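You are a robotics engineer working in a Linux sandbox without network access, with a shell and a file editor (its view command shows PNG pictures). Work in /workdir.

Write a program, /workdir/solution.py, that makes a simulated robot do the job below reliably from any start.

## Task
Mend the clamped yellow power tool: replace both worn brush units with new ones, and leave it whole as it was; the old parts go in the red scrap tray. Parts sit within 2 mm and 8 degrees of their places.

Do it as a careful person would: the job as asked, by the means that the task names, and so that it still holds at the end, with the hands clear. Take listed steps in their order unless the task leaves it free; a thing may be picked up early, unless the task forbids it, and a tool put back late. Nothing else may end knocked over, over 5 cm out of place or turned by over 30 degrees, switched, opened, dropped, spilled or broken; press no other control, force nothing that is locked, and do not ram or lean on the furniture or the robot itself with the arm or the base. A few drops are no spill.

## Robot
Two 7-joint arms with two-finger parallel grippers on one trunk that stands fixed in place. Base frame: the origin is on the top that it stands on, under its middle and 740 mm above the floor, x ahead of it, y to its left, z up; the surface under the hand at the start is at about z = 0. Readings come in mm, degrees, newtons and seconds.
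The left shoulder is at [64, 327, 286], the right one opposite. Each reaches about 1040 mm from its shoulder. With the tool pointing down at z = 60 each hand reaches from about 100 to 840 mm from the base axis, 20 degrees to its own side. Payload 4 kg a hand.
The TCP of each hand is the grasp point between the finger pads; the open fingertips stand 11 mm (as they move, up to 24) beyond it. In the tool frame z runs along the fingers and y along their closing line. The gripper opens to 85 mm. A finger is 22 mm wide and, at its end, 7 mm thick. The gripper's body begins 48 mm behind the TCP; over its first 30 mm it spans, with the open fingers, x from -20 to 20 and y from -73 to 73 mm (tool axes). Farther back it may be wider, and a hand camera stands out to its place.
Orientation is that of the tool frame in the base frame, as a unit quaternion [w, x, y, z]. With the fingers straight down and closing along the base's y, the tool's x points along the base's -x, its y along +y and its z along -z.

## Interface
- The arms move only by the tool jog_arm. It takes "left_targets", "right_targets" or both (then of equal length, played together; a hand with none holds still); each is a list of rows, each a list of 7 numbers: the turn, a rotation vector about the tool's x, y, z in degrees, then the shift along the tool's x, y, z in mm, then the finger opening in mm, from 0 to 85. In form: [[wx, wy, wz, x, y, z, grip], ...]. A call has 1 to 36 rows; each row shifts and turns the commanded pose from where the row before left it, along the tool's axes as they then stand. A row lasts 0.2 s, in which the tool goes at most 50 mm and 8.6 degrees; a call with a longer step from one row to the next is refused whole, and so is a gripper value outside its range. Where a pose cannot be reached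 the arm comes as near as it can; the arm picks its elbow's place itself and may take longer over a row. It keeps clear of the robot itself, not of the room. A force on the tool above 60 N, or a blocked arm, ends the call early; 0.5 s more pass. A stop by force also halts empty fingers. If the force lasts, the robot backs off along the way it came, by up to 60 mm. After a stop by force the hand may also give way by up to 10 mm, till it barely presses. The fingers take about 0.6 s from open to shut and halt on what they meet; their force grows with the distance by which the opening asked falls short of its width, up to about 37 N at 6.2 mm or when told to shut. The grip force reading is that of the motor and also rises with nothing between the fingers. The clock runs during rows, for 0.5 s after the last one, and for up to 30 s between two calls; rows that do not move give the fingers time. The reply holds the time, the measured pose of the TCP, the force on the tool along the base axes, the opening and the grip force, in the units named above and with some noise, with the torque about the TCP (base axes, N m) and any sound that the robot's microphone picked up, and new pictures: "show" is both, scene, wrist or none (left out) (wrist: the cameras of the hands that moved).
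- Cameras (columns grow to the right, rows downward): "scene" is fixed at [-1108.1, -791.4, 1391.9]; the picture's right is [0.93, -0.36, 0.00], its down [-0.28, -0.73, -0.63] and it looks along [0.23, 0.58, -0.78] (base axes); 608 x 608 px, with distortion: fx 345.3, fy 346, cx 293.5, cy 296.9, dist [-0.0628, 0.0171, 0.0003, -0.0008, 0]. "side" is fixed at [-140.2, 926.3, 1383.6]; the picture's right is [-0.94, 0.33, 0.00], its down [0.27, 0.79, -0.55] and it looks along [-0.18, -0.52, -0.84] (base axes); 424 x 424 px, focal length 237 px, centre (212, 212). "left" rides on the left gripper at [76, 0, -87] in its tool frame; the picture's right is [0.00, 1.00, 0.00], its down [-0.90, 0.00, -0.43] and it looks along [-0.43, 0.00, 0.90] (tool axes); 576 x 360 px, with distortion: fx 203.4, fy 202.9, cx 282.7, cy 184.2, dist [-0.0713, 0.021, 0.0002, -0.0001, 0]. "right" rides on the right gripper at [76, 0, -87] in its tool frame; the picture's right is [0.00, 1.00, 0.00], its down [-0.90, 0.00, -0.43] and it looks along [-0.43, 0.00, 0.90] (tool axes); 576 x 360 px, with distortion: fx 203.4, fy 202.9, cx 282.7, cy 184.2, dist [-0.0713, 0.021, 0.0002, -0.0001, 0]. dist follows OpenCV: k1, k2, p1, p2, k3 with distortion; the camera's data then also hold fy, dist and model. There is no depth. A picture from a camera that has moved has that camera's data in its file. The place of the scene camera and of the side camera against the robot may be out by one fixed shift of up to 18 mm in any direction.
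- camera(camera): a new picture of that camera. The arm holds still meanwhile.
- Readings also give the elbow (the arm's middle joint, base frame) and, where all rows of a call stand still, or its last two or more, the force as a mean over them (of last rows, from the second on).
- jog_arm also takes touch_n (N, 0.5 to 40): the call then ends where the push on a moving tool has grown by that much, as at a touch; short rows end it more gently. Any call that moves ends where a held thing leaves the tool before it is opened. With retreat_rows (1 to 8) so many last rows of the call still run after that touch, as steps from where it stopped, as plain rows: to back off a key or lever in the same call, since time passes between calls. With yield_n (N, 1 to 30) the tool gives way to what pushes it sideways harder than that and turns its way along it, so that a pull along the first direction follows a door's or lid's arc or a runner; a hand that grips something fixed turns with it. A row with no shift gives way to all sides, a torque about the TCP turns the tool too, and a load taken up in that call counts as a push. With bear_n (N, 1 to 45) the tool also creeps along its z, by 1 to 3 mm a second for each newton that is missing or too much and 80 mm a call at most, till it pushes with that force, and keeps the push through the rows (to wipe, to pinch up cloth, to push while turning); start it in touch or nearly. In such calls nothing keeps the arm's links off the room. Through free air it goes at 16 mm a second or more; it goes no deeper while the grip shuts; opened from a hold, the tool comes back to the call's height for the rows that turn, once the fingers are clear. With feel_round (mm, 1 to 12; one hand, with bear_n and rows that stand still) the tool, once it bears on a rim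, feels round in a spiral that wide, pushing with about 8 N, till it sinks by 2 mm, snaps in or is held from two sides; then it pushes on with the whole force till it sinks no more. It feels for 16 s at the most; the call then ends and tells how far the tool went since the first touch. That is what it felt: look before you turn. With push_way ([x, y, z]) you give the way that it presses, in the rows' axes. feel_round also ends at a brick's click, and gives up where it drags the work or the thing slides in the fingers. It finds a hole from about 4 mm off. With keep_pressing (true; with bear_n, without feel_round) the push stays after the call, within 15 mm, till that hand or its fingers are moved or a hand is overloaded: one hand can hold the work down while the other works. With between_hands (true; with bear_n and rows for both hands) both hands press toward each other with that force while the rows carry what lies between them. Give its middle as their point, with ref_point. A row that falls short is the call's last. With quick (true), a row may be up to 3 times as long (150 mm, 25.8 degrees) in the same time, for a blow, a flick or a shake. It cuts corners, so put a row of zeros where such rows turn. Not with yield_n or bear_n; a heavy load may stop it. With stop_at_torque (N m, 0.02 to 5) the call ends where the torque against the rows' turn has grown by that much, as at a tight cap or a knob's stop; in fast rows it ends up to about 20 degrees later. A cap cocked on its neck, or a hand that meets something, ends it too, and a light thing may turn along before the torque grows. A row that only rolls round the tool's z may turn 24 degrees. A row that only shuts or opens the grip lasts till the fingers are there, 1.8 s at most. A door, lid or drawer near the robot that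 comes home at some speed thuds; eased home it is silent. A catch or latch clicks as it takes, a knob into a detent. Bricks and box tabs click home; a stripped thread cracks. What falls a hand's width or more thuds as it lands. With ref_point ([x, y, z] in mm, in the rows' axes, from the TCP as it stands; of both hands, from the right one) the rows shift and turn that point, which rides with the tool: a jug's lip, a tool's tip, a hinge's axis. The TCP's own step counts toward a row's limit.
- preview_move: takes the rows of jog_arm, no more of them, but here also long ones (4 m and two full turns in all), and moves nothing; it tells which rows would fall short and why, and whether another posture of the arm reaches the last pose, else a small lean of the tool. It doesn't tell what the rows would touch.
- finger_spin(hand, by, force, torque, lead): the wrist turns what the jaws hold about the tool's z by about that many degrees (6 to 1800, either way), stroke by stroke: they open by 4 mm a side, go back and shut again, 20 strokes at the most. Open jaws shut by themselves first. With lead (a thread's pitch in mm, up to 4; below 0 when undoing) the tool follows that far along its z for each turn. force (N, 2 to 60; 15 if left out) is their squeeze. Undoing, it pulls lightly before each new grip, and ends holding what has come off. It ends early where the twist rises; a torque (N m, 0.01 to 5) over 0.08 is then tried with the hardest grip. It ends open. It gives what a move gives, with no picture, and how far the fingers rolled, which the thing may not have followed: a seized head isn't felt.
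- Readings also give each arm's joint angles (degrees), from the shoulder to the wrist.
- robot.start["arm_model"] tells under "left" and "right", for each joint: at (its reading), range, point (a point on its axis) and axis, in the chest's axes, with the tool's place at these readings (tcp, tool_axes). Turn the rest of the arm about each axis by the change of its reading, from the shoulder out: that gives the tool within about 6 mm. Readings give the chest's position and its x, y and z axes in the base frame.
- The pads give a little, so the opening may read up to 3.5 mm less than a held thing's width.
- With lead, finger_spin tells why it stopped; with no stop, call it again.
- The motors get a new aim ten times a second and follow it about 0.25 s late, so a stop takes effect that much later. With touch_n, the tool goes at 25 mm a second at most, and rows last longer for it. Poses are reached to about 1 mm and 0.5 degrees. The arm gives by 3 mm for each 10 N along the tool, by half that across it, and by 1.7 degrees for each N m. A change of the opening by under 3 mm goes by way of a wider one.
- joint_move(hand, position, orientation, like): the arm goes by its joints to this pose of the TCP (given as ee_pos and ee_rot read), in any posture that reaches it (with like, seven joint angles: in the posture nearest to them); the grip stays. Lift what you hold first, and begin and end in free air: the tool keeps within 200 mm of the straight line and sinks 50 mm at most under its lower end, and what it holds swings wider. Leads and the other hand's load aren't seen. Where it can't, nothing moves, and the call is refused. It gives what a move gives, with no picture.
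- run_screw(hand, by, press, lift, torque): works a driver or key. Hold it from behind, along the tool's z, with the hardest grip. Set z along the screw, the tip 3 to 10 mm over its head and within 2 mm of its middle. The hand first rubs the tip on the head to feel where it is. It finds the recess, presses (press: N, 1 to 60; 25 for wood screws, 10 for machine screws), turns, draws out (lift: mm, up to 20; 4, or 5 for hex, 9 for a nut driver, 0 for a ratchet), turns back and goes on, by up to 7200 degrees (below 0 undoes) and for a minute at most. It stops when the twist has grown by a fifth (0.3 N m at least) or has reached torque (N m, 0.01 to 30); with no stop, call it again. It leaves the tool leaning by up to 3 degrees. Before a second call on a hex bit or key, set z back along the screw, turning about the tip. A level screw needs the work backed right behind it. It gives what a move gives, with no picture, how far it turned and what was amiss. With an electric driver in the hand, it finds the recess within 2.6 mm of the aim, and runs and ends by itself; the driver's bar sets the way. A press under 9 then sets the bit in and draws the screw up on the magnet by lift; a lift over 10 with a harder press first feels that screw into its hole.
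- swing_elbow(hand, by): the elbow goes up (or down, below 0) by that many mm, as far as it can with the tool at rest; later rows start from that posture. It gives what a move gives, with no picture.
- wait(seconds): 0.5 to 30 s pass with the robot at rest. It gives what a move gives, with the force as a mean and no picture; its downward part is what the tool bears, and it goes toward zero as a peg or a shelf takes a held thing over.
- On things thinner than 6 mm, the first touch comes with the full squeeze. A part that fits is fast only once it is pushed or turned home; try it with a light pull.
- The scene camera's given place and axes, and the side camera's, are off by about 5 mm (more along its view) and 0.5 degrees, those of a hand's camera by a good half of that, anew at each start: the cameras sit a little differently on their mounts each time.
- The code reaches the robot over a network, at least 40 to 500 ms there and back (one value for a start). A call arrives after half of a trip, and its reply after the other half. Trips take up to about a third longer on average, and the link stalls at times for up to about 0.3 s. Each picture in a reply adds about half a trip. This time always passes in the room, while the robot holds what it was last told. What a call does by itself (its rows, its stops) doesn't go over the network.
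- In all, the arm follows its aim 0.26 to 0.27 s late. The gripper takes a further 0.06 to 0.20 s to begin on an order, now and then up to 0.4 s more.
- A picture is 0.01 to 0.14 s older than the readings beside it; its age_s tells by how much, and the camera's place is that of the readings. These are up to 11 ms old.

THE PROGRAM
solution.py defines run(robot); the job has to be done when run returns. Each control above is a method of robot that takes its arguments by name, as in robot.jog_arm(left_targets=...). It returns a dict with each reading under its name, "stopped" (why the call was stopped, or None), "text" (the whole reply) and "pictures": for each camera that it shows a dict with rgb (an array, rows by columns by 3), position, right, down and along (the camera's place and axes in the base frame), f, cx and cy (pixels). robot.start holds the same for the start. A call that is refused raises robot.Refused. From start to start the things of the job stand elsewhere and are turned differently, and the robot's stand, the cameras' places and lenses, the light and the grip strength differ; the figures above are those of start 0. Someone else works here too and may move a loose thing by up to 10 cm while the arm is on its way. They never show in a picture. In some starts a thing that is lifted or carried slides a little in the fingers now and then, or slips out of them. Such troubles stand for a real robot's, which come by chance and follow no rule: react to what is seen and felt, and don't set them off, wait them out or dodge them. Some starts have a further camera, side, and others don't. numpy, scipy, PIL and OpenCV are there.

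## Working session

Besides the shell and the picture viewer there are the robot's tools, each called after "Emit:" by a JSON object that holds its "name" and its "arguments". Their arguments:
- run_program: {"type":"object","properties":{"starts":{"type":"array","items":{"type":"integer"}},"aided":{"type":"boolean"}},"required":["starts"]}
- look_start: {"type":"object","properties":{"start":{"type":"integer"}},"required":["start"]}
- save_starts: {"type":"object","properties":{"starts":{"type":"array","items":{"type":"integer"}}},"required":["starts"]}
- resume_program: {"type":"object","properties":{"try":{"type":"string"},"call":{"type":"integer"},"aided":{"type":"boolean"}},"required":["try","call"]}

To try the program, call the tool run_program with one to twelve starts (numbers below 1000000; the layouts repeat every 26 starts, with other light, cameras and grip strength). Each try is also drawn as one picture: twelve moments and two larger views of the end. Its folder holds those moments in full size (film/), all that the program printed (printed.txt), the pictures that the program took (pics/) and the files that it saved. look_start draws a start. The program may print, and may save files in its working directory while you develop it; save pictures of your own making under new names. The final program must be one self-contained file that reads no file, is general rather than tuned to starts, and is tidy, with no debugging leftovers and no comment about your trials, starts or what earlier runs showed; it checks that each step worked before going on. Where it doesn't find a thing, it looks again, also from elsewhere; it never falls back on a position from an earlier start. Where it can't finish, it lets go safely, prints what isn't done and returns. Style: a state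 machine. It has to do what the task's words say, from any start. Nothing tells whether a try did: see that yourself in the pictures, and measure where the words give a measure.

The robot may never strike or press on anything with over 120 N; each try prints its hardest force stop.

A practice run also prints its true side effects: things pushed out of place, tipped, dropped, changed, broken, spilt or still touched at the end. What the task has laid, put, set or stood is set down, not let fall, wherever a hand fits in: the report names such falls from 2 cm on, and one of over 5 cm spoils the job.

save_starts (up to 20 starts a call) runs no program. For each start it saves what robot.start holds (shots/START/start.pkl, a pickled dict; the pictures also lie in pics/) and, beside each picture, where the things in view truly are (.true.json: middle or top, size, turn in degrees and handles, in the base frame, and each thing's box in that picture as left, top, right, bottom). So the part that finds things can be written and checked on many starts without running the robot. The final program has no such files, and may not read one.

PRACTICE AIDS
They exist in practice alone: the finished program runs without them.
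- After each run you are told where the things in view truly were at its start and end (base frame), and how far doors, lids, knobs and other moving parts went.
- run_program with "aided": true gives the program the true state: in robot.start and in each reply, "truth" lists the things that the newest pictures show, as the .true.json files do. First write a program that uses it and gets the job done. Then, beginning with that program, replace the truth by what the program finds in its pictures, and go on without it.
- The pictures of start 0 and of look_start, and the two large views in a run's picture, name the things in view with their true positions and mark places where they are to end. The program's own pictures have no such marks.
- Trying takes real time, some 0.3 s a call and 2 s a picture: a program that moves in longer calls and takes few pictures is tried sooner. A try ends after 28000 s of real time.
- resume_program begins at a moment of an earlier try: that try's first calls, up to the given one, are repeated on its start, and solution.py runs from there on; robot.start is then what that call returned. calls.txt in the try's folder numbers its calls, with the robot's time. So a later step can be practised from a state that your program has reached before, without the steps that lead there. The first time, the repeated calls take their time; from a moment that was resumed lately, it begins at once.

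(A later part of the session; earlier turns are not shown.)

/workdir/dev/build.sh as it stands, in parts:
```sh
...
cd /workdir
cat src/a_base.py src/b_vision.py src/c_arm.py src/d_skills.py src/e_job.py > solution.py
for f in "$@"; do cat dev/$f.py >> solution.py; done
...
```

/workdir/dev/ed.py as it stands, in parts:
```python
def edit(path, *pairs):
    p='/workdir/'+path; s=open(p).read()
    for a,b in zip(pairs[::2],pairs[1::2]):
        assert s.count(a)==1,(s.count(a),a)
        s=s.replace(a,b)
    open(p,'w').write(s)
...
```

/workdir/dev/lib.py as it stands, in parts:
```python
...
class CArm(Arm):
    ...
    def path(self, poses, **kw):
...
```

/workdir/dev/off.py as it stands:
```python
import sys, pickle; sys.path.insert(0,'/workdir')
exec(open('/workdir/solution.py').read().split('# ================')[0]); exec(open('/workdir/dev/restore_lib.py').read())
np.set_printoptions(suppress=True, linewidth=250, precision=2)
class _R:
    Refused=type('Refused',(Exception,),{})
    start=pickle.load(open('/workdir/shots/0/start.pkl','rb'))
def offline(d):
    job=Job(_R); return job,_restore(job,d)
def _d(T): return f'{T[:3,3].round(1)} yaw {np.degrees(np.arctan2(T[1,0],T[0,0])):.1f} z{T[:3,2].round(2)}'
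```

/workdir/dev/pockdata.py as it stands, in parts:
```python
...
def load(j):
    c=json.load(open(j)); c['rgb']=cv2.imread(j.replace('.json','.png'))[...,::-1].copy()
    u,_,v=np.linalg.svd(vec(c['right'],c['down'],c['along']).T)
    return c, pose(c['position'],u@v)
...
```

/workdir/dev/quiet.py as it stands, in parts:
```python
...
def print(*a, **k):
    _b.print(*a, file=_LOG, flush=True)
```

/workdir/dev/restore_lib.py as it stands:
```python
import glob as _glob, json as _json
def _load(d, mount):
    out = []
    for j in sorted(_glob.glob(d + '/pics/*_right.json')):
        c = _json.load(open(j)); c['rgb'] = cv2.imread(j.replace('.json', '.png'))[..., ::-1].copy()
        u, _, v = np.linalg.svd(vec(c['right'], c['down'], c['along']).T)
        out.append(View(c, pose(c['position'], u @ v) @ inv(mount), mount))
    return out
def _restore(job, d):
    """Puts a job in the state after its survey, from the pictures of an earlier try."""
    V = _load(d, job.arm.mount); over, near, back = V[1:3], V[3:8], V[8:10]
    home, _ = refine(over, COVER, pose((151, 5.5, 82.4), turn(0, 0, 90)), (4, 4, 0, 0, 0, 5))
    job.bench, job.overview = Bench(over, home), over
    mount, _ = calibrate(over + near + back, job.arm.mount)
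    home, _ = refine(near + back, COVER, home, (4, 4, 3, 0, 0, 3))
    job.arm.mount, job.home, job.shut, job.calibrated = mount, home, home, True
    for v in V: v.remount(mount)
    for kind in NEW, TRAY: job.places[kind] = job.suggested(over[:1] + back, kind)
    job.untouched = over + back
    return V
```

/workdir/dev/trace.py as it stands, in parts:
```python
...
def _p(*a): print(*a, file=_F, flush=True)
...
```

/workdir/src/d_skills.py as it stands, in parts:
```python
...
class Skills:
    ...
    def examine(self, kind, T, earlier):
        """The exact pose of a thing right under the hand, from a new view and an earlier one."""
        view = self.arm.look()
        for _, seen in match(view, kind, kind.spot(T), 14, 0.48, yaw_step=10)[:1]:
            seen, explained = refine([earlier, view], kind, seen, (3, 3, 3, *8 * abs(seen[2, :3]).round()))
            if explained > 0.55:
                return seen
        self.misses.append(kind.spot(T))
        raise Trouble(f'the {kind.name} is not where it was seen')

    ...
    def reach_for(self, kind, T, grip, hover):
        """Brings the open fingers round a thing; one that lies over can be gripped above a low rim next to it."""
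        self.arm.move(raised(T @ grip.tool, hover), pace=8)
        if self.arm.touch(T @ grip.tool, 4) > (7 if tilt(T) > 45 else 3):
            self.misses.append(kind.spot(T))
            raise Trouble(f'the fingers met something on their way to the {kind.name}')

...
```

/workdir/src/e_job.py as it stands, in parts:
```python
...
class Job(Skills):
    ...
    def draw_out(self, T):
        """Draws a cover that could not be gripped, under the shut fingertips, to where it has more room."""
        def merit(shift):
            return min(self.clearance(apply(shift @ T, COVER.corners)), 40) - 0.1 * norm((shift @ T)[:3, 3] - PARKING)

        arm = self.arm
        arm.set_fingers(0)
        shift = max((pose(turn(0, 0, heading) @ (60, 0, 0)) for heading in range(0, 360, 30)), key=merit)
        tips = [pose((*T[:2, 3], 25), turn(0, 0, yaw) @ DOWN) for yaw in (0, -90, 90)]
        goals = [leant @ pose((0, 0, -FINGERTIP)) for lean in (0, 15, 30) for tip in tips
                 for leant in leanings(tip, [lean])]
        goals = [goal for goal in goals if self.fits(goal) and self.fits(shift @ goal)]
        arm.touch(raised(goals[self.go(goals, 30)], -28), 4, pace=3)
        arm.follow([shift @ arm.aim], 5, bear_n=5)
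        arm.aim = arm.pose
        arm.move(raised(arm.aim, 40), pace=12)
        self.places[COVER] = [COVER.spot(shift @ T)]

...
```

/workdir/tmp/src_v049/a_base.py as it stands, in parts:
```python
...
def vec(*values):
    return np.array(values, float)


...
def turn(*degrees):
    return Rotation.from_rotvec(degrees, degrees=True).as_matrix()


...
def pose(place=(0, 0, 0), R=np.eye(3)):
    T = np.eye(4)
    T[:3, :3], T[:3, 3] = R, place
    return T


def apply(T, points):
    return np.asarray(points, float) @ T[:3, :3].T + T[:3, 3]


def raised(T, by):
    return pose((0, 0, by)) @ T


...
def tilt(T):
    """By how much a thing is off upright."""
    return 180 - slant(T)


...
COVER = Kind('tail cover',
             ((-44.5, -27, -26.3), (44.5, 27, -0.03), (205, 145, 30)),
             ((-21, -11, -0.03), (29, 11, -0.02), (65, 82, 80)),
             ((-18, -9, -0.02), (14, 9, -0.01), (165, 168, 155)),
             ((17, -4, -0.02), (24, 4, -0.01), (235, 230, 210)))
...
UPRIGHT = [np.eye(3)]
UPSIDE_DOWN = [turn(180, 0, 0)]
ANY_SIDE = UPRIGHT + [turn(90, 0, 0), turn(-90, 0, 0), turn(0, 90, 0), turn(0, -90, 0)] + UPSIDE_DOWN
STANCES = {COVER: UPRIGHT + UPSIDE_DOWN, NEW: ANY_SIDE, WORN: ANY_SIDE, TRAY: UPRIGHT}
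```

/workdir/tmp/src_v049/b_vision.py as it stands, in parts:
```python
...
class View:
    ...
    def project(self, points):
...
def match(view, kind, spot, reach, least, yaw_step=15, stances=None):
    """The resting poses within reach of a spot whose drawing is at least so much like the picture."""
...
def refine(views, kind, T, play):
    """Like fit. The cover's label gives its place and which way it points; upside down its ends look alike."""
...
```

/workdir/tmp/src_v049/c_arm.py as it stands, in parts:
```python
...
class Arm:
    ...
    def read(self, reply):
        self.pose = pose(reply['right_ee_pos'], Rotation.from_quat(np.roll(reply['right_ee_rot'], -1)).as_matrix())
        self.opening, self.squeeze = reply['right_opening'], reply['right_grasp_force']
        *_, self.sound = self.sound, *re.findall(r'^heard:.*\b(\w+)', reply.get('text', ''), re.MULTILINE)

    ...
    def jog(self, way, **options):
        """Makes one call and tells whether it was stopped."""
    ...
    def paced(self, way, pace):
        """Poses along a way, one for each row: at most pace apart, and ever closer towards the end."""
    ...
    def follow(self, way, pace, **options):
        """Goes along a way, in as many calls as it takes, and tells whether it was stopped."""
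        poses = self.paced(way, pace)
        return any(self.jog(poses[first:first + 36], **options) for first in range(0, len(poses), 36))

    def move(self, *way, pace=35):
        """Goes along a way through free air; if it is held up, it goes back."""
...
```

```bash
cd /workdir; cat > tmp/t2.py <<'E'
exec(open('/workdir/dev/off.py').read())
import time
ST=[turn(a,0,0) for a in (0,22,-22,45,-45,68,-68,90,-90,180)]+[turn(0,a,0) for a in (20,-20)]
tiles=[]
for d,idx,spot in (('051_start1',(10,15),(212,-26,0)),('051_start2',(10,14),(75,-32,0)),('051_start3',(10,14),(130,-80,0)),('048_start500141',(13,17),(205,-60,0))):
    job,V=offline('/workdir/runs/'+d)
    off=0 if d.startswith('048') else 1
    for i in idx:
        v=V[i+off] if d.startswith('051') else V[i]
        t=time.time()
        out=[]
        for S in ST:
            h=match(v,COVER,vec(*spot),60,0.3,stances=[S])
            out.append((round(h[0][0],2),h[0][1]) if h else (0,np.eye(4)))
        print(d,i,v.eye.round(),[o[0] for o in out],round(time.time()-t,1))
        l,T=max(out,key=lambda o:o[0])
        S,e=refine([v],COVER,T,(3,3,3,8,8,8)); print('     best',_d(T),'| fit',_d(S),round(e,2), 'tilt',round(tilt(S)))
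        im=v.rgb[...,::-1].copy()
        for p in v.project(apply(T,COVER.corners[:8])): cv2.circle(im,tuple(p.astype(int)),2,(255,0,0),-1)
        tiles.append(cv2.resize(im,(480,300)))
tiles.append(tiles[0]*0)
cv2.imwrite('/workdir/tmp/x.png',np.vstack([np.hstack(tiles[i:i+3]) for i in range(0,9,3)]))
E
python3 tmp/t2.py
```

```text
051_start1 10 [175. -23. 185.] [0.6, 0.7, 0.64, 0.58, 0.55, 0.44, 0.44, 0.47, 0.47, 0.45, 0.56, 0.62] 0.5
     best [220.2 -26.   34.5] yaw 90.0 z[ 0.37 -0.    0.93] | fit [219.  -27.2  34.5] yaw 81.7 z[ 0.27 -0.03  0.96] 0.97 tilt 16
051_start1 15 [170. -30. 186.] [0.57, 0.69, 0.63, 0.55, 0.52, 0.5, 0.5, 0.54, 0.54, 0.43, 0.54, 0.57] 0.5
     best [213.6 -29.3  34.5] yaw 90.0 z[ 0.37 -0.    0.93] | fit [214.1 -29.6  34.8] yaw 80.7 z[ 0.27 -0.04  0.96] 0.97 tilt 16
051_start2 10 [ 84.  14. 187.] [0.45, 0.48, 0.51, 0.52, 0.54, 0.6, 0.6, 0.6, 0.6, 0.47, 0.42, 0.43] 0.4
     best [ 67.3 -24.8  34.9] yaw -105.0 z[-0.9   0.24  0.37] | fit [ 73.5 -23.8  27.5] yaw -105.3 z[-0.65  0.23  0.73] 0.9 tilt 43
051_start2 14 [ 71.  14. 187.] [0.42, 0.44, 0.45, 0.41, 0.46, 0.48, 0.51, 0.57, 0.57, 0.39, 0.43, 0.42] 0.4
     best [ 70.4 -28.6  27. ] yaw -105.0 z[-0.97  0.26  0.  ] | fit [ 68.3 -36.3  27. ] yaw 75.0 z[-0.97  0.26  0.  ] 0.0 tilt 90
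051_start3 10 [ 158. -137.  181.] [0.41, 0.46, 0.45, 0.54, 0.54, 0.63, 0.63, 0.62, 0.62, 0.48, 0.39, 0.39] 0.4
     best [106.5 -60.1  34.9] yaw -105.0 z[-0.9   0.24  0.37] | fit [106.5 -60.1  34.9] yaw -105.0 z[-0.9   0.24  0.37] 0.0 tilt 68
051_start3 14 [116. -19. 183.] [0.51, 0.55, 0.48, 0.57, 0.57, 0.57, 0.58, 0.48, 0.48, 0.54, 0.54, 0.54] 0.5
     best [118.5 -90.2  34.9] yaw 105.0 z[-0.9  -0.24  0.37] | fit [119.3 -84.2  54.1] yaw 98.6 z[-0.61 -0.42  0.67] 0.51 tilt 48
048_start500141 13 [174. -87. 182.] [0.62, 0.79, 0.72, 0.8, 0.74, 0.63, 0.62, 0.61, 0.61, 0.54, 0.64, 0.64] 0.5
     best [214.  -96.2  37.7] yaw 75.0 z[ 0.68 -0.18  0.71] | fit [213.  -93.2  39.3] yaw 68.1 z[ 0.36 -0.07  0.93] 0.97 tilt 21
048_start500141 17 [164. -37. 181.] [0.63, 0.68, 0.62, 0.51, 0.5, 0.42, 0.42, 0.46, 0.46, 0.44, 0.6, 0.61] 0.5
     best [202.2 -44.3  34.5] yaw 45.0 z[ 0.26 -0.26  0.93] | fit [202.  -45.8  34.4] yaw 52.1 z[ 0.22 -0.17  0.96] 0.97 tilt 16
```

View /workdir/tmp/x.png

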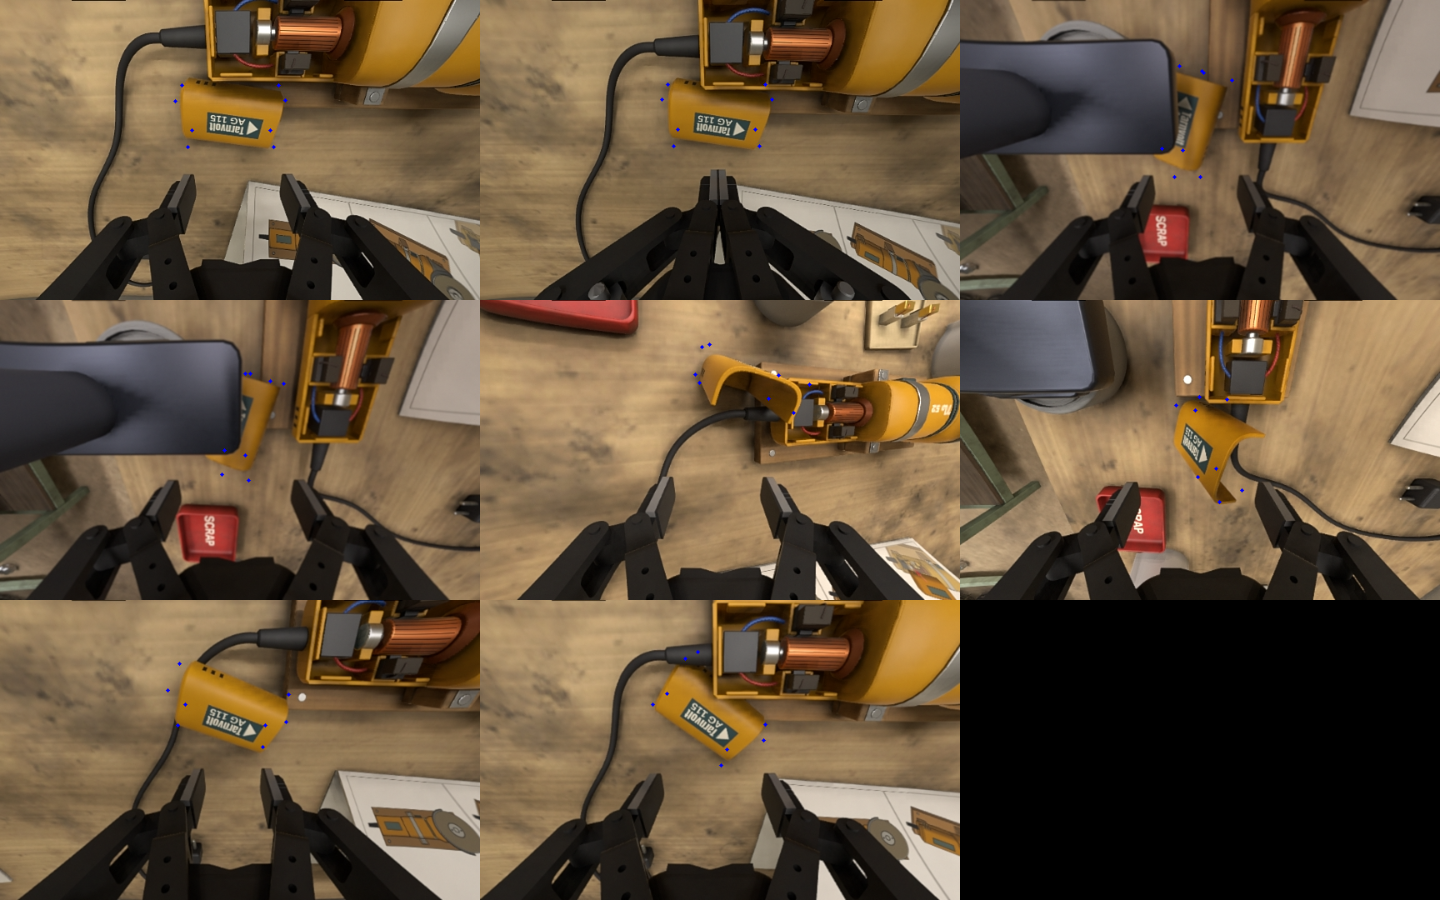

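```bash
cd /workdir; python3 - <<'E'
import sys; sys.path.insert(0,'/workdir/dev')
from ed import *
edit('src/a_base.py',
'''ANY_SIDE = ''','''PROPPED = [turn(22, 0, 0), turn(-22, 0, 0)]
ANY_SIDE = ''',
'''COVER: UPRIGHT + UPSIDE_DOWN,''','''COVER: UPRIGHT + UPSIDE_DOWN + PROPPED,''')
edit('src/d_skills.py',
'''            seen, explained = refine([earlier, view], kind, seen, (3, 3, 3, *8 * abs(seen[2, :3]).round()))
''',
'''            turns = (8, 8, 8) if 5 < tilt(seen) < 45 else 8 * abs(seen[2, :3]).round()
            seen, explained = refine([earlier, view], kind, seen, (3, 3, 3, *turns))
''',
'''        self.arm.move(raised(T @ grip.tool, hover), pace=8)
''',
'''        self.arm.move(pose(hover * (T[:3, 2] if tilt(T) < 45 else vec(0, 0, 1))) @ T @ grip.tool, pace=8)
''')
edit('src/e_job.py',
'''        arm.follow([shift @ arm.aim], 5, bear_n=5)
''',
'''        arm.jog([arm.aim] * 6 + arm.paced([shift @ arm.aim], 4), bear_n=6)
''')
E
cat > dev/mkdrop.py <<'E'
"""usage: mkdrop.py "{start: [(state, test), ...]}" [stop] -> dev/drop.py; with stop the try ends once the cover is parked after the drops"""
import sys, pickle
D = eval(sys.argv[1]); tab = []
for s, d in D.items():
    st = pickle.load(open(f'/workdir/shots/{s}/start.pkl', 'rb'))
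    tab.append((list(map(float, st['left_ee_pos'])) + list(map(float, st['right_ee_pos'])), d))
open('/workdir/dev/drop.py', 'w').write(f'''

_DROPS = {tab!r}
def _setup(job):
    st = job.arm.robot.start; key = vec(*st['left_ee_pos'], *st['right_ee_pos'])
    best = min(_DROPS, key=lambda d: norm(key - d[0]))
    _S['job'] = job; _S['drops'] = list(best[1]) if norm(key - best[0]) < 3 else []; _p('drops', _S['drops'])
    if {len(sys.argv) > 2}:
        nxt = job.next_state
        job.next_state = lambda: None if job.cover == 'parked' and not _S['drops'] else nxt()
def _meddle(proxy, k):
    arm = _S['job'].arm; rows = k['right_targets']
    if arm.load and _S['drops'] and _S['drops'][0][0] == _S['state']:
        test = _S['drops'][0][1]; T = arm.aim
        for i, r in enumerate(rows):
            T = T @ pose(r[3:6], turn(*r[:3])); x, y, z = T[:3, 3]
            if eval(test):
                moving = len(_S['drops'].pop(0)) > 2; _p('   DROP at', T[:3, 3].round()); g = rows[0][6]
                wide = min(85, arm.opening + 9); z6 = [0] * 6
                if moving:
                    rows = rows + [z6 + [g]] * 6
                    return dict(right_targets=(rows[:i] + [r[:6] + [wide] for r in rows[i:i + 3]] + rows[i + 3:])[:36])
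                more = [r[:6] + [wide] for r in rows[i:i + 1]]
                return dict(right_targets=(rows[:i] + more + [z6 + [wide]] * 3 + [z6 + [g]] * 5)[:36])
    return k
''')
E
awk '/== set_aside/{f=1} f' runs/046_start410041/log.txt | head -8 | cut -c1-200
python3 dev/mkdrop.py "{0:[('set_aside','y<0',1)],1:[('set_aside','y<-15',1)],2:[('set_aside','y<-30',1)],3:[('set_aside','y<-50',1)],4:[('set_aside','y<-70',1)],5:[('set_aside','y<-90',1)],6:[('set_aside','y<-10')],7:[('set_aside','y<-30')],8:[('set_aside','y<-45')],9:[('set_aside','y<-60')],10:[('set_aside','y<-80')],11:[('set_aside','y<-110')]}" stop; dev/build.sh trace drop
```

```text
== set_aside cover=astray ['worn', 'worn'] scrapped=0 real 172 new [[16,231],[4,189]] scra[[33,-215]]
   #45 t93 n4  [150.7   5.5 128.3] yaw 90.2 z[ 0.  0. -1.] f [-0.7, 0.6, 0.4] open 58.1 31.0  
   #46 t97 n16  [ 318.1 -347.6  126.8] yaw 0.3 z[-0.01 -0.01 -1.  ] f [-0.2, -0.5, -0.6] open 58.1 30.9  
   #47 t101 n16 {'touch_n': 8} [ 318.5 -346.6   57.1] yaw 0.3 z[-0.01 -0.01 -1.  ] f [0.8, -0.6, -0.2] open 58.1 30.8  
   #48 t104 n20 {'touch_n': 3} [ 317.4 -346.7   23.2] yaw 0.3 z[-0.01 -0.01 -1.  ] f [-0.4, 0.2, 0.1] open 58.1 30.7 stopped in row 13 (right hand): the forc 
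   #49 t106 n3  [ 318.3 -347.4   22.9] yaw 0.3 z[-0.01 -0.01 -1.  ] f [-0.4, 0.5, -0.3] open 74.8 0.0  
   #50 t108 n6  [ 318.4 -346.5   53.8] yaw 0.5 z[-0.01 -0.01 -1.  ] f [-0.4, 0.4, 1.4] open 74.8 0.0  
== check_pockets cover=parked ['worn', 'worn'] scrapped=0 real 198 tail[[318,-348]] new [[16,231],[4,189]] scra[[33,-215]]
1333 solution.py
```

Emit:
{"name": "run_program", "arguments": {"starts": [0,1,2,3,4,5,6,7,8,9,10,11], "aided": true}}

```text
start 0: the program ran to its end; ended at 298 s after 166 calls; force stops 0; side effects: none; picture: runs/052_start0/film.png
truly, at the start (base frame, mm): tail cover middle [151.0, 5.0, 68.0], turned -90.0 degrees; scrap tray top [31.0, -210.0, 4.0], turned -93.0 degrees; grinder leaflet middle [421.0, 223.0, 133.0], turned -103.0 degrees; loose mains plug middle [427.0, -160.0, 12.0], turned -90.0 degrees; black mains lead middle [377.0, -194.0, 8.0]
truly, at the end (base frame, mm): new brush unit middle [32.0, 125.0, 17.0], turned -80.0 degrees; new brush unit middle [24.0, 168.0, 17.0], turned -72.0 degrees; tail cover middle [158.0, -1.0, 67.0], turned -90.0 degrees; scrap tray top [31.0, -210.0, 4.0], turned -93.0 degrees; grinder leaflet middle [421.0, 223.0, 133.0], turned -103.0 degrees; spares tray middle [29.0, 147.0, 4.0], turned -76.0 degrees; black mains lead middle [377.0, -194.0, 8.0]; loose mains plug middle [427.0, -160.0, 12.0], turned -90.0 degrees; red scrap tray middle [31.0, -210.0, 11.0], turned -93.0 degrees
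set_aside: the tail cover has left the fingers
fetch_cover: no tail cover is to be seen
fetch_cover: no tail cover is to be seen
fetch_cover: no tail cover is to be seen
Not done: 2 worn unit(s) not in the scrap tray; 2 new unit(s) not seated; the cover is not shut

start 1: the program ran to its end; ended at 326 s after 154 calls; force stops 0; side effects: none; picture: runs/052_start1/film.png
truly, at the start (base frame, mm): tail cover middle [151.0, 5.0, 68.0], turned -90.0 degrees; scrap tray top [31.0, -210.0, 4.0], turned -93.0 degrees; grinder leaflet middle [439.0, 181.0, 133.0], turned -102.0 degrees; loose mains plug middle [427.0, -160.0, 12.0], turned -90.0 degrees; black mains lead middle [377.0, -194.0, 8.0]; stator middle [208.0, 645.0, 33.0], turned -90.0 degrees
truly, at the end (base frame, mm): new brush unit middle [25.0, 166.0, 17.0], turned -78.0 degrees; new brush unit middle [16.0, 208.0, 17.0], turned -70.0 degrees; tail cover middle [319.0, -324.0, 12.0], turned 90.0 degrees; worn brush unit middle [168.0, 17.0, 59.0], turned -90.0 degrees; worn brush unit middle [133.0, 17.0, 59.0], turned 90.0 degrees; scrap tray top [31.0, -210.0, 4.0], turned -93.0 degrees; grinder leaflet middle [440.0, 181.0, 133.0], turned -102.0 degrees; black mains lead middle [377.0, -194.0, 8.0]; loose mains plug middle [427.0, -160.0, 12.0], turned -90.0 degrees; spares tray middle [22.0, 187.0, 4.0], turned -74.0 degrees; red scrap tray middle [31.0, -210.0, 11.0], turned -93.0 degrees; stator middle [208.0, 645.0, 33.0], turned -90.0 degrees
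set_aside: the tail cover has left the fingers
fetch_cover: the fingers met something on their way to the tail cover
Not done: 2 worn unit(s) not in the scrap tray; 2 new unit(s) not seated; the cover is not shut

start 2: the program ran to its end; ended at 340 s after 150 calls; force stops 0; side effects: none; picture: runs/052_start2/film.png
truly, at the start (base frame, mm): tail cover middle [151.0, 5.0, 68.0], turned -90.0 degrees; scrap tray top [31.0, -210.0, 4.0], turned -93.0 degrees; grinder leaflet middle [343.0, 188.0, 133.0], turned -87.0 degrees; loose mains plug middle [427.0, -160.0, 12.0], turned -90.0 degrees; black mains lead middle [377.0, -194.0, 8.0]; stator middle [208.0, 645.0, 33.0], turned -90.0 degrees
truly, at the end (base frame, mm): tail cover middle [317.0, -324.0, 12.0], turned -90.0 degrees; worn brush unit middle [168.0, 17.0, 59.0], turned -90.0 degrees; worn brush unit middle [134.0, 17.0, 59.0], turned 90.0 degrees; scrap tray top [31.0, -210.0, 4.0], turned -93.0 degrees; grinder leaflet middle [344.0, 189.0, 133.0], turned -87.0 degrees; black mains lead middle [377.0, -194.0, 8.0]; loose mains plug middle [427.0, -160.0, 12.0], turned -90.0 degrees; stator middle [208.0, 645.0, 33.0], turned -90.0 degrees; spares tray middle [3.0, 206.0, 4.0], turned -80.0 degrees; red scrap tray middle [31.0, -210.0, 11.0], turned -93.0 degrees
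set_aside: the tail cover has left the fingers
fetch_cover: the tail cover is not between the fingers
Not done: 2 worn unit(s) not in the scrap tray; 2 new unit(s) not seated; the cover is not shut

start 3: the program ran to its end; ended at 246 s after 131 calls; force stops 0; side effects: none; picture: runs/052_start3/film.png
truly, at the start (base frame, mm): tail cover middle [151.0, 5.0, 68.0], turned -90.0 degrees; scrap tray top [31.0, -210.0, 4.0], turned -93.0 degrees; grinder leaflet middle [472.0, 106.0, 133.0], turned -97.0 degrees; loose mains plug middle [427.0, -160.0, 12.0], turned -90.0 degrees; black mains lead middle [377.0, -194.0, 8.0]
truly, at the end (base frame, mm): new brush unit middle [23.0, 156.0, 17.0], turned -89.0 degrees; new brush unit middle [22.0, 199.0, 17.0], turned -81.0 degrees; tail cover middle [319.0, -325.0, 12.0], turned -90.0 degrees; worn brush unit middle [168.0, 17.0, 59.0], turned -90.0 degrees; worn brush unit middle [134.0, 17.0, 59.0], turned 90.0 degrees; scrap tray top [31.0, -210.0, 4.0], turned -93.0 degrees; grinder leaflet middle [472.0, 106.0, 133.0], turned -97.0 degrees; black mains lead middle [377.0, -194.0, 8.0]; loose mains plug middle [427.0, -160.0, 12.0], turned -90.0 degrees; spares tray middle [23.0, 178.0, 4.0], turned -85.0 degrees; red scrap tray middle [31.0, -210.0, 11.0], turned -93.0 degrees
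set_aside: the tail cover has left the fingers
Not done: 2 worn unit(s) not in the scrap tray; 2 new unit(s) not seated; the cover is not shut

start 4: the program ran to its end; ended at 305 s after 177 calls; force stops 0; side effects: none; picture: runs/052_start4/film.png
truly, at the start (base frame, mm): tail cover middle [151.0, 5.0, 68.0], turned -90.0 degrees; scrap tray top [31.0, -210.0, 4.0], turned -93.0 degrees; grinder leaflet middle [425.0, 165.0, 133.0], turned -102.0 degrees; loose mains plug middle [427.0, -160.0, 12.0], turned -90.0 degrees; black mains lead middle [377.0, -194.0, 8.0]
truly, at the end (base frame, mm): new brush unit middle [13.0, 105.0, 17.0], turned -79.0 degrees; tail cover middle [318.0, -322.0, 12.0], turned -90.0 degrees; worn brush unit middle [168.0, 17.0, 59.0], turned -90.0 degrees; worn brush unit middle [134.0, 17.0, 59.0], turned 90.0 degrees; scrap tray top [31.0, -210.0, 4.0], turned -93.0 degrees; grinder leaflet middle [425.0, 165.0, 133.0], turned -102.0 degrees; spares tray middle [10.0, 127.0, 4.0], turned -75.0 degrees; black mains lead middle [377.0, -194.0, 8.0]; loose mains plug middle [427.0, -160.0, 12.0], turned -90.0 degrees; red scrap tray middle [31.0, -210.0, 11.0], turned -93.0 degrees
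set_aside: the tail cover has left the fingers
take_again: the place is out of reach
Not done: 2 worn unit(s) not in the scrap tray; 2 new unit(s) not seated; the cover is not shut

start 5: the program ran to its end; ended at 163 s after 83 calls; force stops 0; side effects: none; picture: runs/052_start5/film.png
truly, at the start (base frame, mm): tail cover middle [151.0, 5.0, 68.0], turned -90.0 degrees; scrap tray top [31.0, -210.0, 4.0], turned -93.0 degrees; grinder leaflet middle [398.0, 238.0, 133.0], turned -96.0 degrees; loose mains plug middle [427.0, -160.0, 12.0], turned -90.0 degrees; black mains lead middle [377.0, -194.0, 8.0]; stator middle [208.0, 645.0, 33.0], turned -90.0 degrees
truly, at the end (base frame, mm): tail cover middle [324.0, -325.0, 12.0], turned -91.0 degrees; worn brush unit middle [168.0, 17.0, 59.0], turned -90.0 degrees; worn brush unit middle [134.0, 17.0, 59.0], turned 90.0 degrees; scrap tray top [31.0, -210.0, 4.0], turned -93.0 degrees; grinder leaflet middle [398.0, 238.0, 133.0], turned -96.0 degrees; black mains lead middle [377.0, -194.0, 8.0]; loose mains plug middle [427.0, -160.0, 12.0], turned -90.0 degrees; spares tray middle [8.0, 199.0, 4.0], turned -79.0 degrees; red scrap tray middle [31.0, -210.0, 11.0], turned -93.0 degrees; stator middle [208.0, 645.0, 33.0], turned -90.0 degrees
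set_aside: the tail cover has left the fingers
Not done: 2 worn unit(s) not in the scrap tray; 2 new unit(s) not seated; the cover is not shut

start 6: the program ran to its end; ended at 576 s after 256 calls; force stops 0; side effects: none; picture: runs/052_start6/film.png
truly, at the start (base frame, mm): tail cover middle [151.0, 5.0, 68.0], turned -90.0 degrees; scrap tray top [31.0, -210.0, 4.0], turned -93.0 degrees; grinder leaflet middle [367.0, 96.0, 133.0], turned -90.0 degrees; loose mains plug middle [427.0, -160.0, 12.0], turned -90.0 degrees; black mains lead middle [377.0, -194.0, 8.0]
truly, at the end (base frame, mm): new brush unit middle [27.0, 116.0, 17.0], turned -70.0 degrees; new brush unit middle [13.0, 157.0, 17.0], turned -62.0 degrees; tail cover middle [294.0, -325.0, 12.0], turned -90.0 degrees; worn brush unit middle [168.0, 17.0, 59.0], turned -90.0 degrees; worn brush unit middle [133.0, 17.0, 59.0], turned 90.0 degrees; scrap tray top [31.0, -210.0, 4.0], turned -93.0 degrees; grinder leaflet middle [367.0, 96.0, 133.0], turned -90.0 degrees; spares tray middle [21.0, 137.0, 4.0], turned -66.0 degrees; black mains lead middle [378.0, -192.0, 8.0]; loose mains plug middle [428.0, -160.0, 12.0], turned -89.0 degrees; red scrap tray middle [31.0, -210.0, 11.0], turned -93.0 degrees
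set_aside: the tail cover has left the fingers
fetch_cover: the fingers met something on their way to the tail cover
fetch_cover: the arm was held up on its way
fetch_cover: the tail cover is not where it was seen
set_aside: the tail cover has left the fingers
fetch_cover: the tail cover is not where it was seen
fetch_cover: the tail cover is not where it was seen
Not done: 2 worn unit(s) not in the scrap tray; 2 new unit(s) not seated; the cover is not shut

start 7: the program ran to its end; ended at 262 s after 132 calls; force stops 0; side effects: none; picture: runs/052_start7/film.png
truly, at the start (base frame, mm): tail cover middle [151.0, 5.0, 68.0], turned -90.0 degrees; scrap tray top [31.0, -210.0, 4.0], turned -93.0 degrees; grinder leaflet middle [401.0, 116.0, 133.0], turned -71.0 degrees; loose mains plug middle [427.0, -160.0, 12.0], turned -90.0 degrees; black mains lead middle [377.0, -194.0, 8.0]
truly, at the end (base frame, mm): tail cover middle [318.0, -324.0, 12.0], turned -89.0 degrees; worn brush unit middle [168.0, 17.0, 59.0], turned -90.0 degrees; worn brush unit middle [134.0, 17.0, 59.0], turned 90.0 degrees; scrap tray top [31.0, -210.0, 4.0], turned -93.0 degrees; grinder leaflet middle [401.0, 116.0, 133.0], turned -71.0 degrees; black mains lead middle [377.0, -194.0, 8.0]; spares tray middle [6.0, 142.0, 4.0], turned -96.0 degrees; loose mains plug middle [427.0, -160.0, 12.0], turned -90.0 degrees; red scrap tray middle [31.0, -210.0, 11.0], turned -93.0 degrees
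set_aside: the tail cover has left the fingers
Not done: 2 worn unit(s) not in the scrap tray; 2 new unit(s) not seated; the cover is not shut

start 8: the program ran to its end; ended at 537 s after 288 calls; force stops 0; side effects: none; picture: runs/052_start8/film.png
truly, at the start (base frame, mm): tail cover middle [151.0, 5.0, 68.0], turned -90.0 degrees; scrap tray top [31.0, -210.0, 4.0], turned -93.0 degrees; motor leaflet middle [435.0, 830.0, 133.0], turned -90.0 degrees; grinder leaflet middle [434.0, 112.0, 133.0], turned -81.0 degrees; stator middle [208.0, 645.0, 33.0], turned -90.0 degrees; loose mains plug middle [427.0, -160.0, 12.0], turned -90.0 degrees; black mains lead middle [377.0, -194.0, 8.0]
truly, at the end (base frame, mm): new brush unit middle [20.0, 176.0, 17.0], turned -63.0 degrees; tail cover middle [288.0, -73.0, 12.0], turned -79.0 degrees; worn brush unit middle [169.0, 17.0, 59.0], turned -90.0 degrees; worn brush unit middle [134.0, 17.0, 59.0], turned 89.0 degrees; scrap tray top [31.0, -210.0, 4.0], turned -93.0 degrees; grinder leaflet middle [434.0, 112.0, 133.0], turned -81.0 degrees; motor leaflet middle [435.0, 830.0, 133.0], turned -90.0 degrees; stator middle [208.0, 645.0, 33.0], turned -90.0 degrees; black mains lead middle [377.0, -194.0, 8.0]; loose mains plug middle [427.0, -160.0, 12.0], turned -90.0 degrees; spares tray middle [12.0, 196.0, 4.0], turned -59.0 degrees; red scrap tray middle [31.0, -210.0, 11.0], turned -93.0 degrees
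set_aside: the tail cover has left the fingers
fetch_cover: the tail cover is not where it was seen
fetch_cover: the tail cover is not between the fingers
fetch_cover: the tail cover is not between the fingers
fetch_cover: the tail cover is not between the fingers
fetch_cover: the tail cover is not between the fingers
fetch_cover: the tail cover is not between the fingers
fetch_cover: the tail cover is not between the fingers
fetch_cover: the tail cover is not between the fingers
fetch_cover: the tail cover is not between the fingers
fetch_cover: the tail cover is not between the fingers
fetch_cover: the tail cover is not between the fingers
fetch_cover: the tail cover is not between the fingers
Not done: 2 worn unit(s) not in the scrap tray; 2 new unit(s) not seated; the cover is not shut

start 9: the program ran to its end; ended at 794 s after 298 calls; force stops 0; side effects: none; picture: runs/052_start9/film.png
truly, at the start (base frame, mm): tail cover middle [151.0, 5.0, 68.0], turned -90.0 degrees; scrap tray top [31.0, -210.0, 4.0], turned -93.0 degrees; grinder leaflet middle [452.0, 107.0, 133.0], turned -97.0 degrees; motor leaflet middle [435.0, 830.0, 133.0], turned -90.0 degrees; loose mains plug middle [427.0, -160.0, 12.0], turned -90.0 degrees; black mains lead middle [377.0, -194.0, 8.0]; stator middle [208.0, 645.0, 33.0], turned -90.0 degrees
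truly, at the end (base frame, mm): new brush unit middle [15.0, 179.0, 17.0], turned -101.0 degrees; tail cover middle [315.0, -323.0, 12.0], turned -90.0 degrees; worn brush unit middle [168.0, 17.0, 59.0], turned -90.0 degrees; worn brush unit middle [134.0, 17.0, 59.0], turned 90.0 degrees; scrap tray top [31.0, -210.0, 4.0], turned -93.0 degrees; grinder leaflet middle [452.0, 107.0, 133.0], turned -97.0 degrees; motor leaflet middle [435.0, 830.0, 133.0], turned -90.0 degrees; stator middle [208.0, 645.0, 33.0], turned -90.0 degrees; black mains lead middle [377.0, -194.0, 8.0]; loose mains plug middle [427.0, -160.0, 12.0], turned -90.0 degrees; spares tray middle [9.0, 158.0, 4.0], turned -105.0 degrees; red scrap tray middle [31.0, -210.0, 11.0], turned -93.0 degrees
set_aside: the tail cover has left the fingers
set_aside: the tail cover has left the fingers
fetch_cover: the tail cover is not between the fingers
fetch_cover: the tail cover is not between the fingers
fetch_cover: the tail cover is not between the fingers
fetch_cover: the tail cover is not between the fingers
fetch_cover: the tail cover is not between the fingers
fetch_cover: the tail cover is not between the fingers
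fetch_cover: the tail cover is not between the fingers
fetch_cover: the tail cover is not between the fingers
fetch_cover: the tail cover is not between the fingers
fetch_cover: the tail cover is not between the fingers
fetch_cover: the tail cover is not between the fingers
Not done: 2 worn unit(s) not in the scrap tray; 2 new unit(s) not seated; the cover is not shut

start 10: the program ran to its end; ended at 132 s after 73 calls; force stops 0; side effects: none; picture: runs/052_start10/film.png
truly, at the start (base frame, mm): tail cover middle [151.0, 5.0, 68.0], turned -90.0 degrees; scrap tray top [31.0, -210.0, 4.0], turned -93.0 degrees; grinder leaflet middle [448.0, 230.0, 133.0], turned -96.0 degrees; loose mains plug middle [427.0, -160.0, 12.0], turned -90.0 degrees; black mains lead middle [377.0, -194.0, 8.0]; stator middle [208.0, 645.0, 33.0], turned -90.0 degrees; motor leaflet middle [435.0, 830.0, 133.0], turned -90.0 degrees; fan cowl middle [96.0, 525.0, 21.0], turned -90.0 degrees
truly, at the end (base frame, mm): new brush unit middle [12.0, 218.0, 17.0], turned -105.0 degrees; tail cover middle [318.0, -325.0, 12.0], turned -90.0 degrees; worn brush unit middle [168.0, 17.0, 59.0], turned -90.0 degrees; worn brush unit middle [134.0, 17.0, 59.0], turned 90.0 degrees; scrap tray top [31.0, -210.0, 4.0], turned -93.0 degrees; grinder leaflet middle [448.0, 230.0, 133.0], turned -96.0 degrees; stator middle [208.0, 645.0, 33.0], turned -90.0 degrees; black mains lead middle [377.0, -194.0, 8.0]; loose mains plug middle [427.0, -160.0, 12.0], turned -90.0 degrees; motor leaflet middle [435.0, 830.0, 133.0], turned -90.0 degrees; spares tray middle [5.0, 198.0, 4.0], turned -109.0 degrees; fan cowl middle [96.0, 525.0, 21.0], turned -90.0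 degrees; red scrap tray middle [31.0, -210.0, 11.0], turned -93.0 degrees
set_aside: the tail cover has left the fingers
Not done: 2 worn unit(s) not in the scrap tray; 2 new unit(s) not seated; the cover is not shut

start 11: the program ran to its end; ended at 138 s after 76 calls; force stops 0; side effects: none; picture: runs/052_start11/film.png
truly, at the start (base frame, mm): tail cover middle [151.0, 5.0, 68.0], turned -90.0 degrees; scrap tray top [31.0, -210.0, 4.0], turned -93.0 degrees; grinder leaflet middle [353.0, 226.0, 133.0], turned -84.0 degrees; loose mains plug middle [427.0, -160.0, 12.0], turned -90.0 degrees; black mains lead middle [377.0, -194.0, 8.0]
truly, at the end (base frame, mm): new brush unit middle [26.0, 151.0, 17.0], turned -84.0 degrees; new brush unit middle [21.0, 195.0, 17.0], turned -76.0 degrees; tail cover middle [318.0, -325.0, 12.0], turned -90.0 degrees; worn brush unit middle [168.0, 17.0, 59.0], turned -90.0 degrees; worn brush unit middle [134.0, 17.0, 59.0], turned 90.0 degrees; scrap tray top [31.0, -210.0, 4.0], turned -93.0 degrees; grinder leaflet middle [353.0, 226.0, 133.0], turned -84.0 degrees; black mains lead middle [377.0, -194.0, 8.0]; loose mains plug middle [427.0, -160.0, 12.0], turned -90.0 degrees; spares tray middle [25.0, 173.0, 4.0], turned -80.0 degrees; red scrap tray middle [31.0, -210.0, 11.0], turned -93.0 degrees
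set_aside: the tail cover has left the fingers
Not done: 2 worn unit(s) not in the scrap tray; 2 new unit(s) not seated; the cover is not shut
```

```bash
cd /workdir; cat > dev/brief.sh <<'E'
#!/bin/bash
# brief.sh DIR FIRST_STATE N
awk "/== $2/{f=1} f" $1/log.txt | grep -v "^   #.*open [0-9.]* [0-9.]*  $" | sed -e 's/| worn.*//' -e 's/| new  [^|]*//g' -e 's/| red .*//' -e 's/ new \[\[.*//' -e "s/cover=astray \['worn', 'worn'\] scrapped=0 real [0-9]*//" | cut -c1-210 | head -$3
E
chmod +x dev/brief.sh; for s in 0 8 9; do echo "--- $s"; dev/brief.sh runs/052_start$s set_aside 48; done
```

```text
--- 0
== set_aside 
   DROP at [165. -22. 128.]
== fetch_cover  tail[[318,-323]]
   look 10 | tail [158.0, -1.0, 67.0] y-90.0 t17
      match tail cover 
      match tail cover 
   look 11 | tail [158.0, -1.0, 67.0] y-90.0 t17
      scan tail cover 
      suggested tail cover
   look 12 | tail [158.0, -1.0, 67.0] y-90.0 t17 
   look 13 | tail [158.0, -1.0, 67.0] y-90.0 t17 
      scan tail cover 0.54 [164.  -8.]
      changes tail cover [154.  -0.]
      scan tail cover 
      changes tail cover [154.  15.]
      suggested tail cover
      previews refused 2 right hand would fall short: row 6, 7, 8, 9, 10, 11, 12, 13, 14, 15, 16, 17, 18, 19 (row 6: joint 3, 7 at its end (1 is at the shoulder); short by 6.0 mm and 10
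   look 14 | tail [158.0, -1.0, 67.0] y-90.0 t17 
   look 15 | tail [158.0, -1.0, 67.0] y-90.0 t17 
      scan tail cover 0.69 [148.   4.]
      changes tail cover [140.  15.]
      scan tail cover 0.70 [143. -22.]
      changes tail cover [136. -20.]
      suggested tail cover
      previews refused 2 right hand would fall short: row 17, 18, 19 (row 17: joint 6, 7 at its end (1 is at the shoulder); short by 5.0 mm and 3.0 degrees; another posture of the arm r
   look 16 | tail [158.0, -1.0, 67.0] y-90.0 t17
   look 17 | tail [158.0, -1.0, 67.0] y-90.0 t17
      scan tail cover 
      scan tail cover 
      suggested tail cover
   look 18 | tail [158.0, -1.0, 67.0] y-90.0 t17 
   look 19 | tail [158.0, -1.0, 67.0] y-90.0 t17
      scan tail cover 0.62 [162.  45.]
      scan tail cover 0.50 [157.  46.]
      suggested tail cover
   look 20 | tail [158.0, -1.0, 67.0] y-90.0 t17
   look 21 | tail [158.0, -1.0, 67.0] y-90.0 t17
      scan tail cover 0.73 [157. -33.]
      scan tail cover 0.68 [156. -20.]
      suggested tail cover
== fetch_cover 
   look 22 | tail [158.0, -1.0, 67.0] y-90.0 t17 
   look 23 | tail [158.0, -1.0, 67.0] y-90.0 t17 
      scan tail cover 0.55 [161.  -8.]
      changes tail cover [155.   0.]
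      scan tail cover 0.50 [163.   5.]
      changes tail cover [154.  15.]
      suggested tail cover
--- 8
== set_aside 
   DROP at [179. -55. 128.]
== fetch_cover  tail[[178,-54],[178,-54]]
   look 10 | tail [260.0, -22.0, 12.0] y-79.0 t180 
      match tail cover 
      match tail cover 
   look 11 | tail [260.0, -22.0, 12.0] y-79.0 t180 
      scan tail cover 0.56 [261. -22.]
      suggested tail cover
   look 12 | tail [260.0, -22.0, 12.0] y-79.0 t180 
      match tail cover 
      match tail cover 
   look 13 | tail [260.0, -22.0, 12.0] y-79.0 t180 
      scan tail cover 0.61 [261. -23.] | 0.51 [159. 186.]
      suggested tail cover [261. -23.]
   look 14 | tail [260.0, -22.0, 12.0] y-79.0 t180 
      match tail cover 0.83 [261.1 -26.   -0. ] yaw 105.0 z[ 0.  0. -1.]
   look 15 | tail [260.0, -22.0, 12.0] y-79.0 t180 
      match tail cover 0.68 [261.1 -26.   -0. ] yaw 100.0 z[ 0.  0. -1.]
      fit 2v [260.  -23.2  -0. ] yaw 101.4 z[ 0.  0. -1.] q 0.56 moved [ 2.9 -0.5  0. ]
   look 16 | tail [260.0, -22.0, 12.0] y-79.0 t180 
      match tail cover 0.67 [260.8 -27.2  -0. ] yaw 100.0 z[ 0.  0. -1.]
      fit 2v [260.8 -25.2  -0. ] yaw 101.4 z[ 0.  0. -1.] q 0.50 moved [2.  0.4 0. ]
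== fetch_cover  tail[[261,-26]]
   look 17 | tail [260.0, -22.0, 12.0] y-79.0 t180 
      match tail cover 0.82 [261.1 -26.   -0. ] yaw 105.0 z[ 0.  0. -1.]
   look 18 | tail [260.0, -22.0, 12.0] y-79.0 t180 
      match tail cover 0.82 [261.1 -26.   -0. ] yaw 100.0 z[ 0.  0. -1.]
      fit 2v [262.6 -23.8  -0. ] yaw 101.7 z[ 0.  0. -1.] q 0.60 moved [1.8 1.9 0. ]
   #84 t154 n20 {'touch_n': 4} [263.1 -23.1  26.1] yaw -179.9 z[-0. -0. -1.] f [-0.6, 1.0, 0.7] open 0.2 28.0 stopped in row 20 (right hand): the forc 
== fetch_cover  tail[[293,-76]]
   look 19 | tail [288.0, -73.0, 12.0] y-79.0 t180 
      match tail cover 0.82 [289.3 -75.8  -0. ] yaw 105.0 z[ 0.  0. -1.]
   look 20 | tail [288.0, -73.0, 12.0] y-79.0 t180 
      match tail cover 0.62 [289.3 -75.8  -0. ] yaw 100.0 z[ 0.  0. -1.]
      fit 2v [288.7 -74.5  -0. ] yaw 100.9 z[ 0.  0. -1.] q 0.59 moved [ 1.4 -0.3  0. ]
      previews refused 1 right hand would fall short: row 4, 5, 6, 7, 8, 9, 10, 11, 12, 13, 14, 15, 16, 17, 18, 19 (row 4: joint 6, 7 at its end (1 is at the shoulder); short by 1.0 mm 
   look 21 | tail [288.0, -73.0, 12.0] y-79.0 t180 
      match tail cover 0.82 [288.7 -74.5  -0. ] yaw 100.0 z[ 0.  0. -1.]
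      fit 2v [289.2 -74.5  -0. ] yaw 100.8 z[ 0.  0. -1.] q 0.58 moved [-0.1  0.5 -0. ]
   look 22 | tail [288.0, -73.0, 12.0] y-79.0 t180 
      fit 1v [288.7 -74.   -0. ] yaw -79.2 z[ 0.  0. -1.] q 0.36 moved [-0.6  0.4  0. ]
== fetch_cover  tail[[289,-76]]
   look 23 | tail [288.0, -73.0, 12.0] y-79.0 t180 
      match tail cover 0.83 [289.3 -75.8  -0. ] yaw 105.0 z[ 0.  0. -1.]
   look 24 | tail [288.0, -73.0, 12.0] y-79.0 t180 
      match tail cover 0.63 [289.3 -75.8  -0. ] yaw 100.0 z[ 0.  0. -1.]
      fit 2v [288.7 -74.6  -0. ] yaw 100.9 z[ 0.  0. -1.] q 0.60 moved [ 1.3 -0.3  0. ]
--- 9
== set_aside 
   DROP at [193. -79. 128.]
== fetch_cover  tail[[193,-77]]
   look 10 | tail [262.0, -113.0, 12.0] y-170.0 t180 
      match tail cover 
      match tail cover 
   look 11 | tail [262.0, -113.0, 12.0] y-170.0 t180 
      scan tail cover 0.53 [144. 198.] | 0.50 [ 266. -114.]
      suggested tail cover
   look 12 | tail [262.0, -113.0, 12.0] y-170.0 t180 
   look 13 | tail [262.0, -113.0, 12.0] y-170.0 t180 
      scan tail cover 0.54 [ 258. -114.]
      changes tail cover [150.   1.] [ 263. -116.]
      scan tail cover 0.56 [ 260. -113.]
      changes tail cover [149.  20.] [ 263. -115.]
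      suggested tail cover [ 263. -116.]
   look 14 | tail [262.0, -113.0, 12.0] y-170.0 t180 
      match tail cover 0.76 [ 259.2 -111.9   -0. ] yaw 15.0 z[ 0. -0. -1.]
   look 15 | tail [262.0, -113.0, 12.0] y-170.0 t180 
      match tail cover 0.77 [ 259.2 -111.9   -0. ] yaw 10.0 z[ 0. -0. -1.]
      fit 2v [ 260.8 -112.4   -0. ] yaw 10.1 z[ 0. -0. -1.] q 0.71 moved [1.5 0.7 0. ]
   look 16 | tail [262.0, -113.0, 12.0] y-170.0 t180 
      fit 1v [ 260.2 -112.6   -0. ] yaw 10.1 z[ 0. -0. -1.] q 0.78 moved [-0.6  0.1  0. ]
== set_aside 
   #82 t179 n20 {'touch_n': 3} [ 318.  -324.7   29.1] yaw -89.8 z[ 0. -0. -1.] f [0.0, 1.2, 0.3] open 57.8 34.9 stopped in row 14 (right hand): the forc 
== take_again  tail[[318,-324]]
== set_aside 
   #95 t205 n7  [ 318.1 -314.1  109.3] yaw -90.2 z[ 0.   -0.71 -0.71] f [-0.2, 0.4, -0.1] open 41.8 0.1 stopped in row 7 (right hand): the held  
== fetch_cover  tail[[318,-324]]
   look 17 | tail [315.0, -323.0, 12.0] y-90.0 t180 
      match tail cover 0.83 [ 314.  -324.4   -0. ] yaw 90.0 z[ 0. -0. -1.]
   look 18 | tail [315.0, -323.0, 12.0] y-90.0 t180 
      match tail cover 0.64 [ 314.  -324.4   -0. ] yaw 90.0 z[ 0. -0. -1.]
      fit 2v [ 314.8 -324.5   -0. ] yaw 90.0 z[ 0. -0. -1.] q 0.65 moved [-0.1  0.8  0. ]
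   look 19 | tail [315.0, -323.0, 12.0] y-90.0 t180 
      match tail cover 0.87 [ 314.8 -324.5   -0. ] yaw 90.0 z[ 0. -0. -1.]
      fit 2v [ 315.4 -324.4   -0. ] yaw 90.2 z[ 0. -0. -1.] q 0.64 moved [0.1 0.6 0. ]
   look 20 | tail [315.0, -323.0, 12.0] y-90.0 t180 
      fit 1v [ 315.5 -330.6   -0. ] yaw -89.9 z[ 0. -0. -1.] q 0.23 moved [ 6.2 -0.1  0. ]
== fetch_cover  tail[[314,-324]]
   look 21 | tail [315.0, -323.0, 12.0] y-90.0 t180 
      match tail cover 0.83 [ 314.  -324.4   -0. ] yaw 90.0 z[ 0. -0. -1.]
   look 22 | tail [315.0, -323.0, 12.0] y-90.0 t180 
      match tail cover 0.64 [ 314.  -324.4   -0. ] yaw 90.0 z[ 0. -0. -1.]
      fit 2v [ 314.8 -324.5   -0. ] yaw 90.2 z[ 0. -0. -1.] q 0.64 moved [-0.1  0.8  0. ]
   look 23 | tail [315.0, -323.0, 12.0] y-90.0 t180 
      match tail cover 0.87 [ 314.8 -324.5   -0. ] yaw 90.0 z[ 0. -0. -1.]
      fit 2v [ 315.3 -324.1   -0. ] yaw 90.2 z[ 0. -0. -1.] q 0.66 moved [0.5 0.5 0. ]
```

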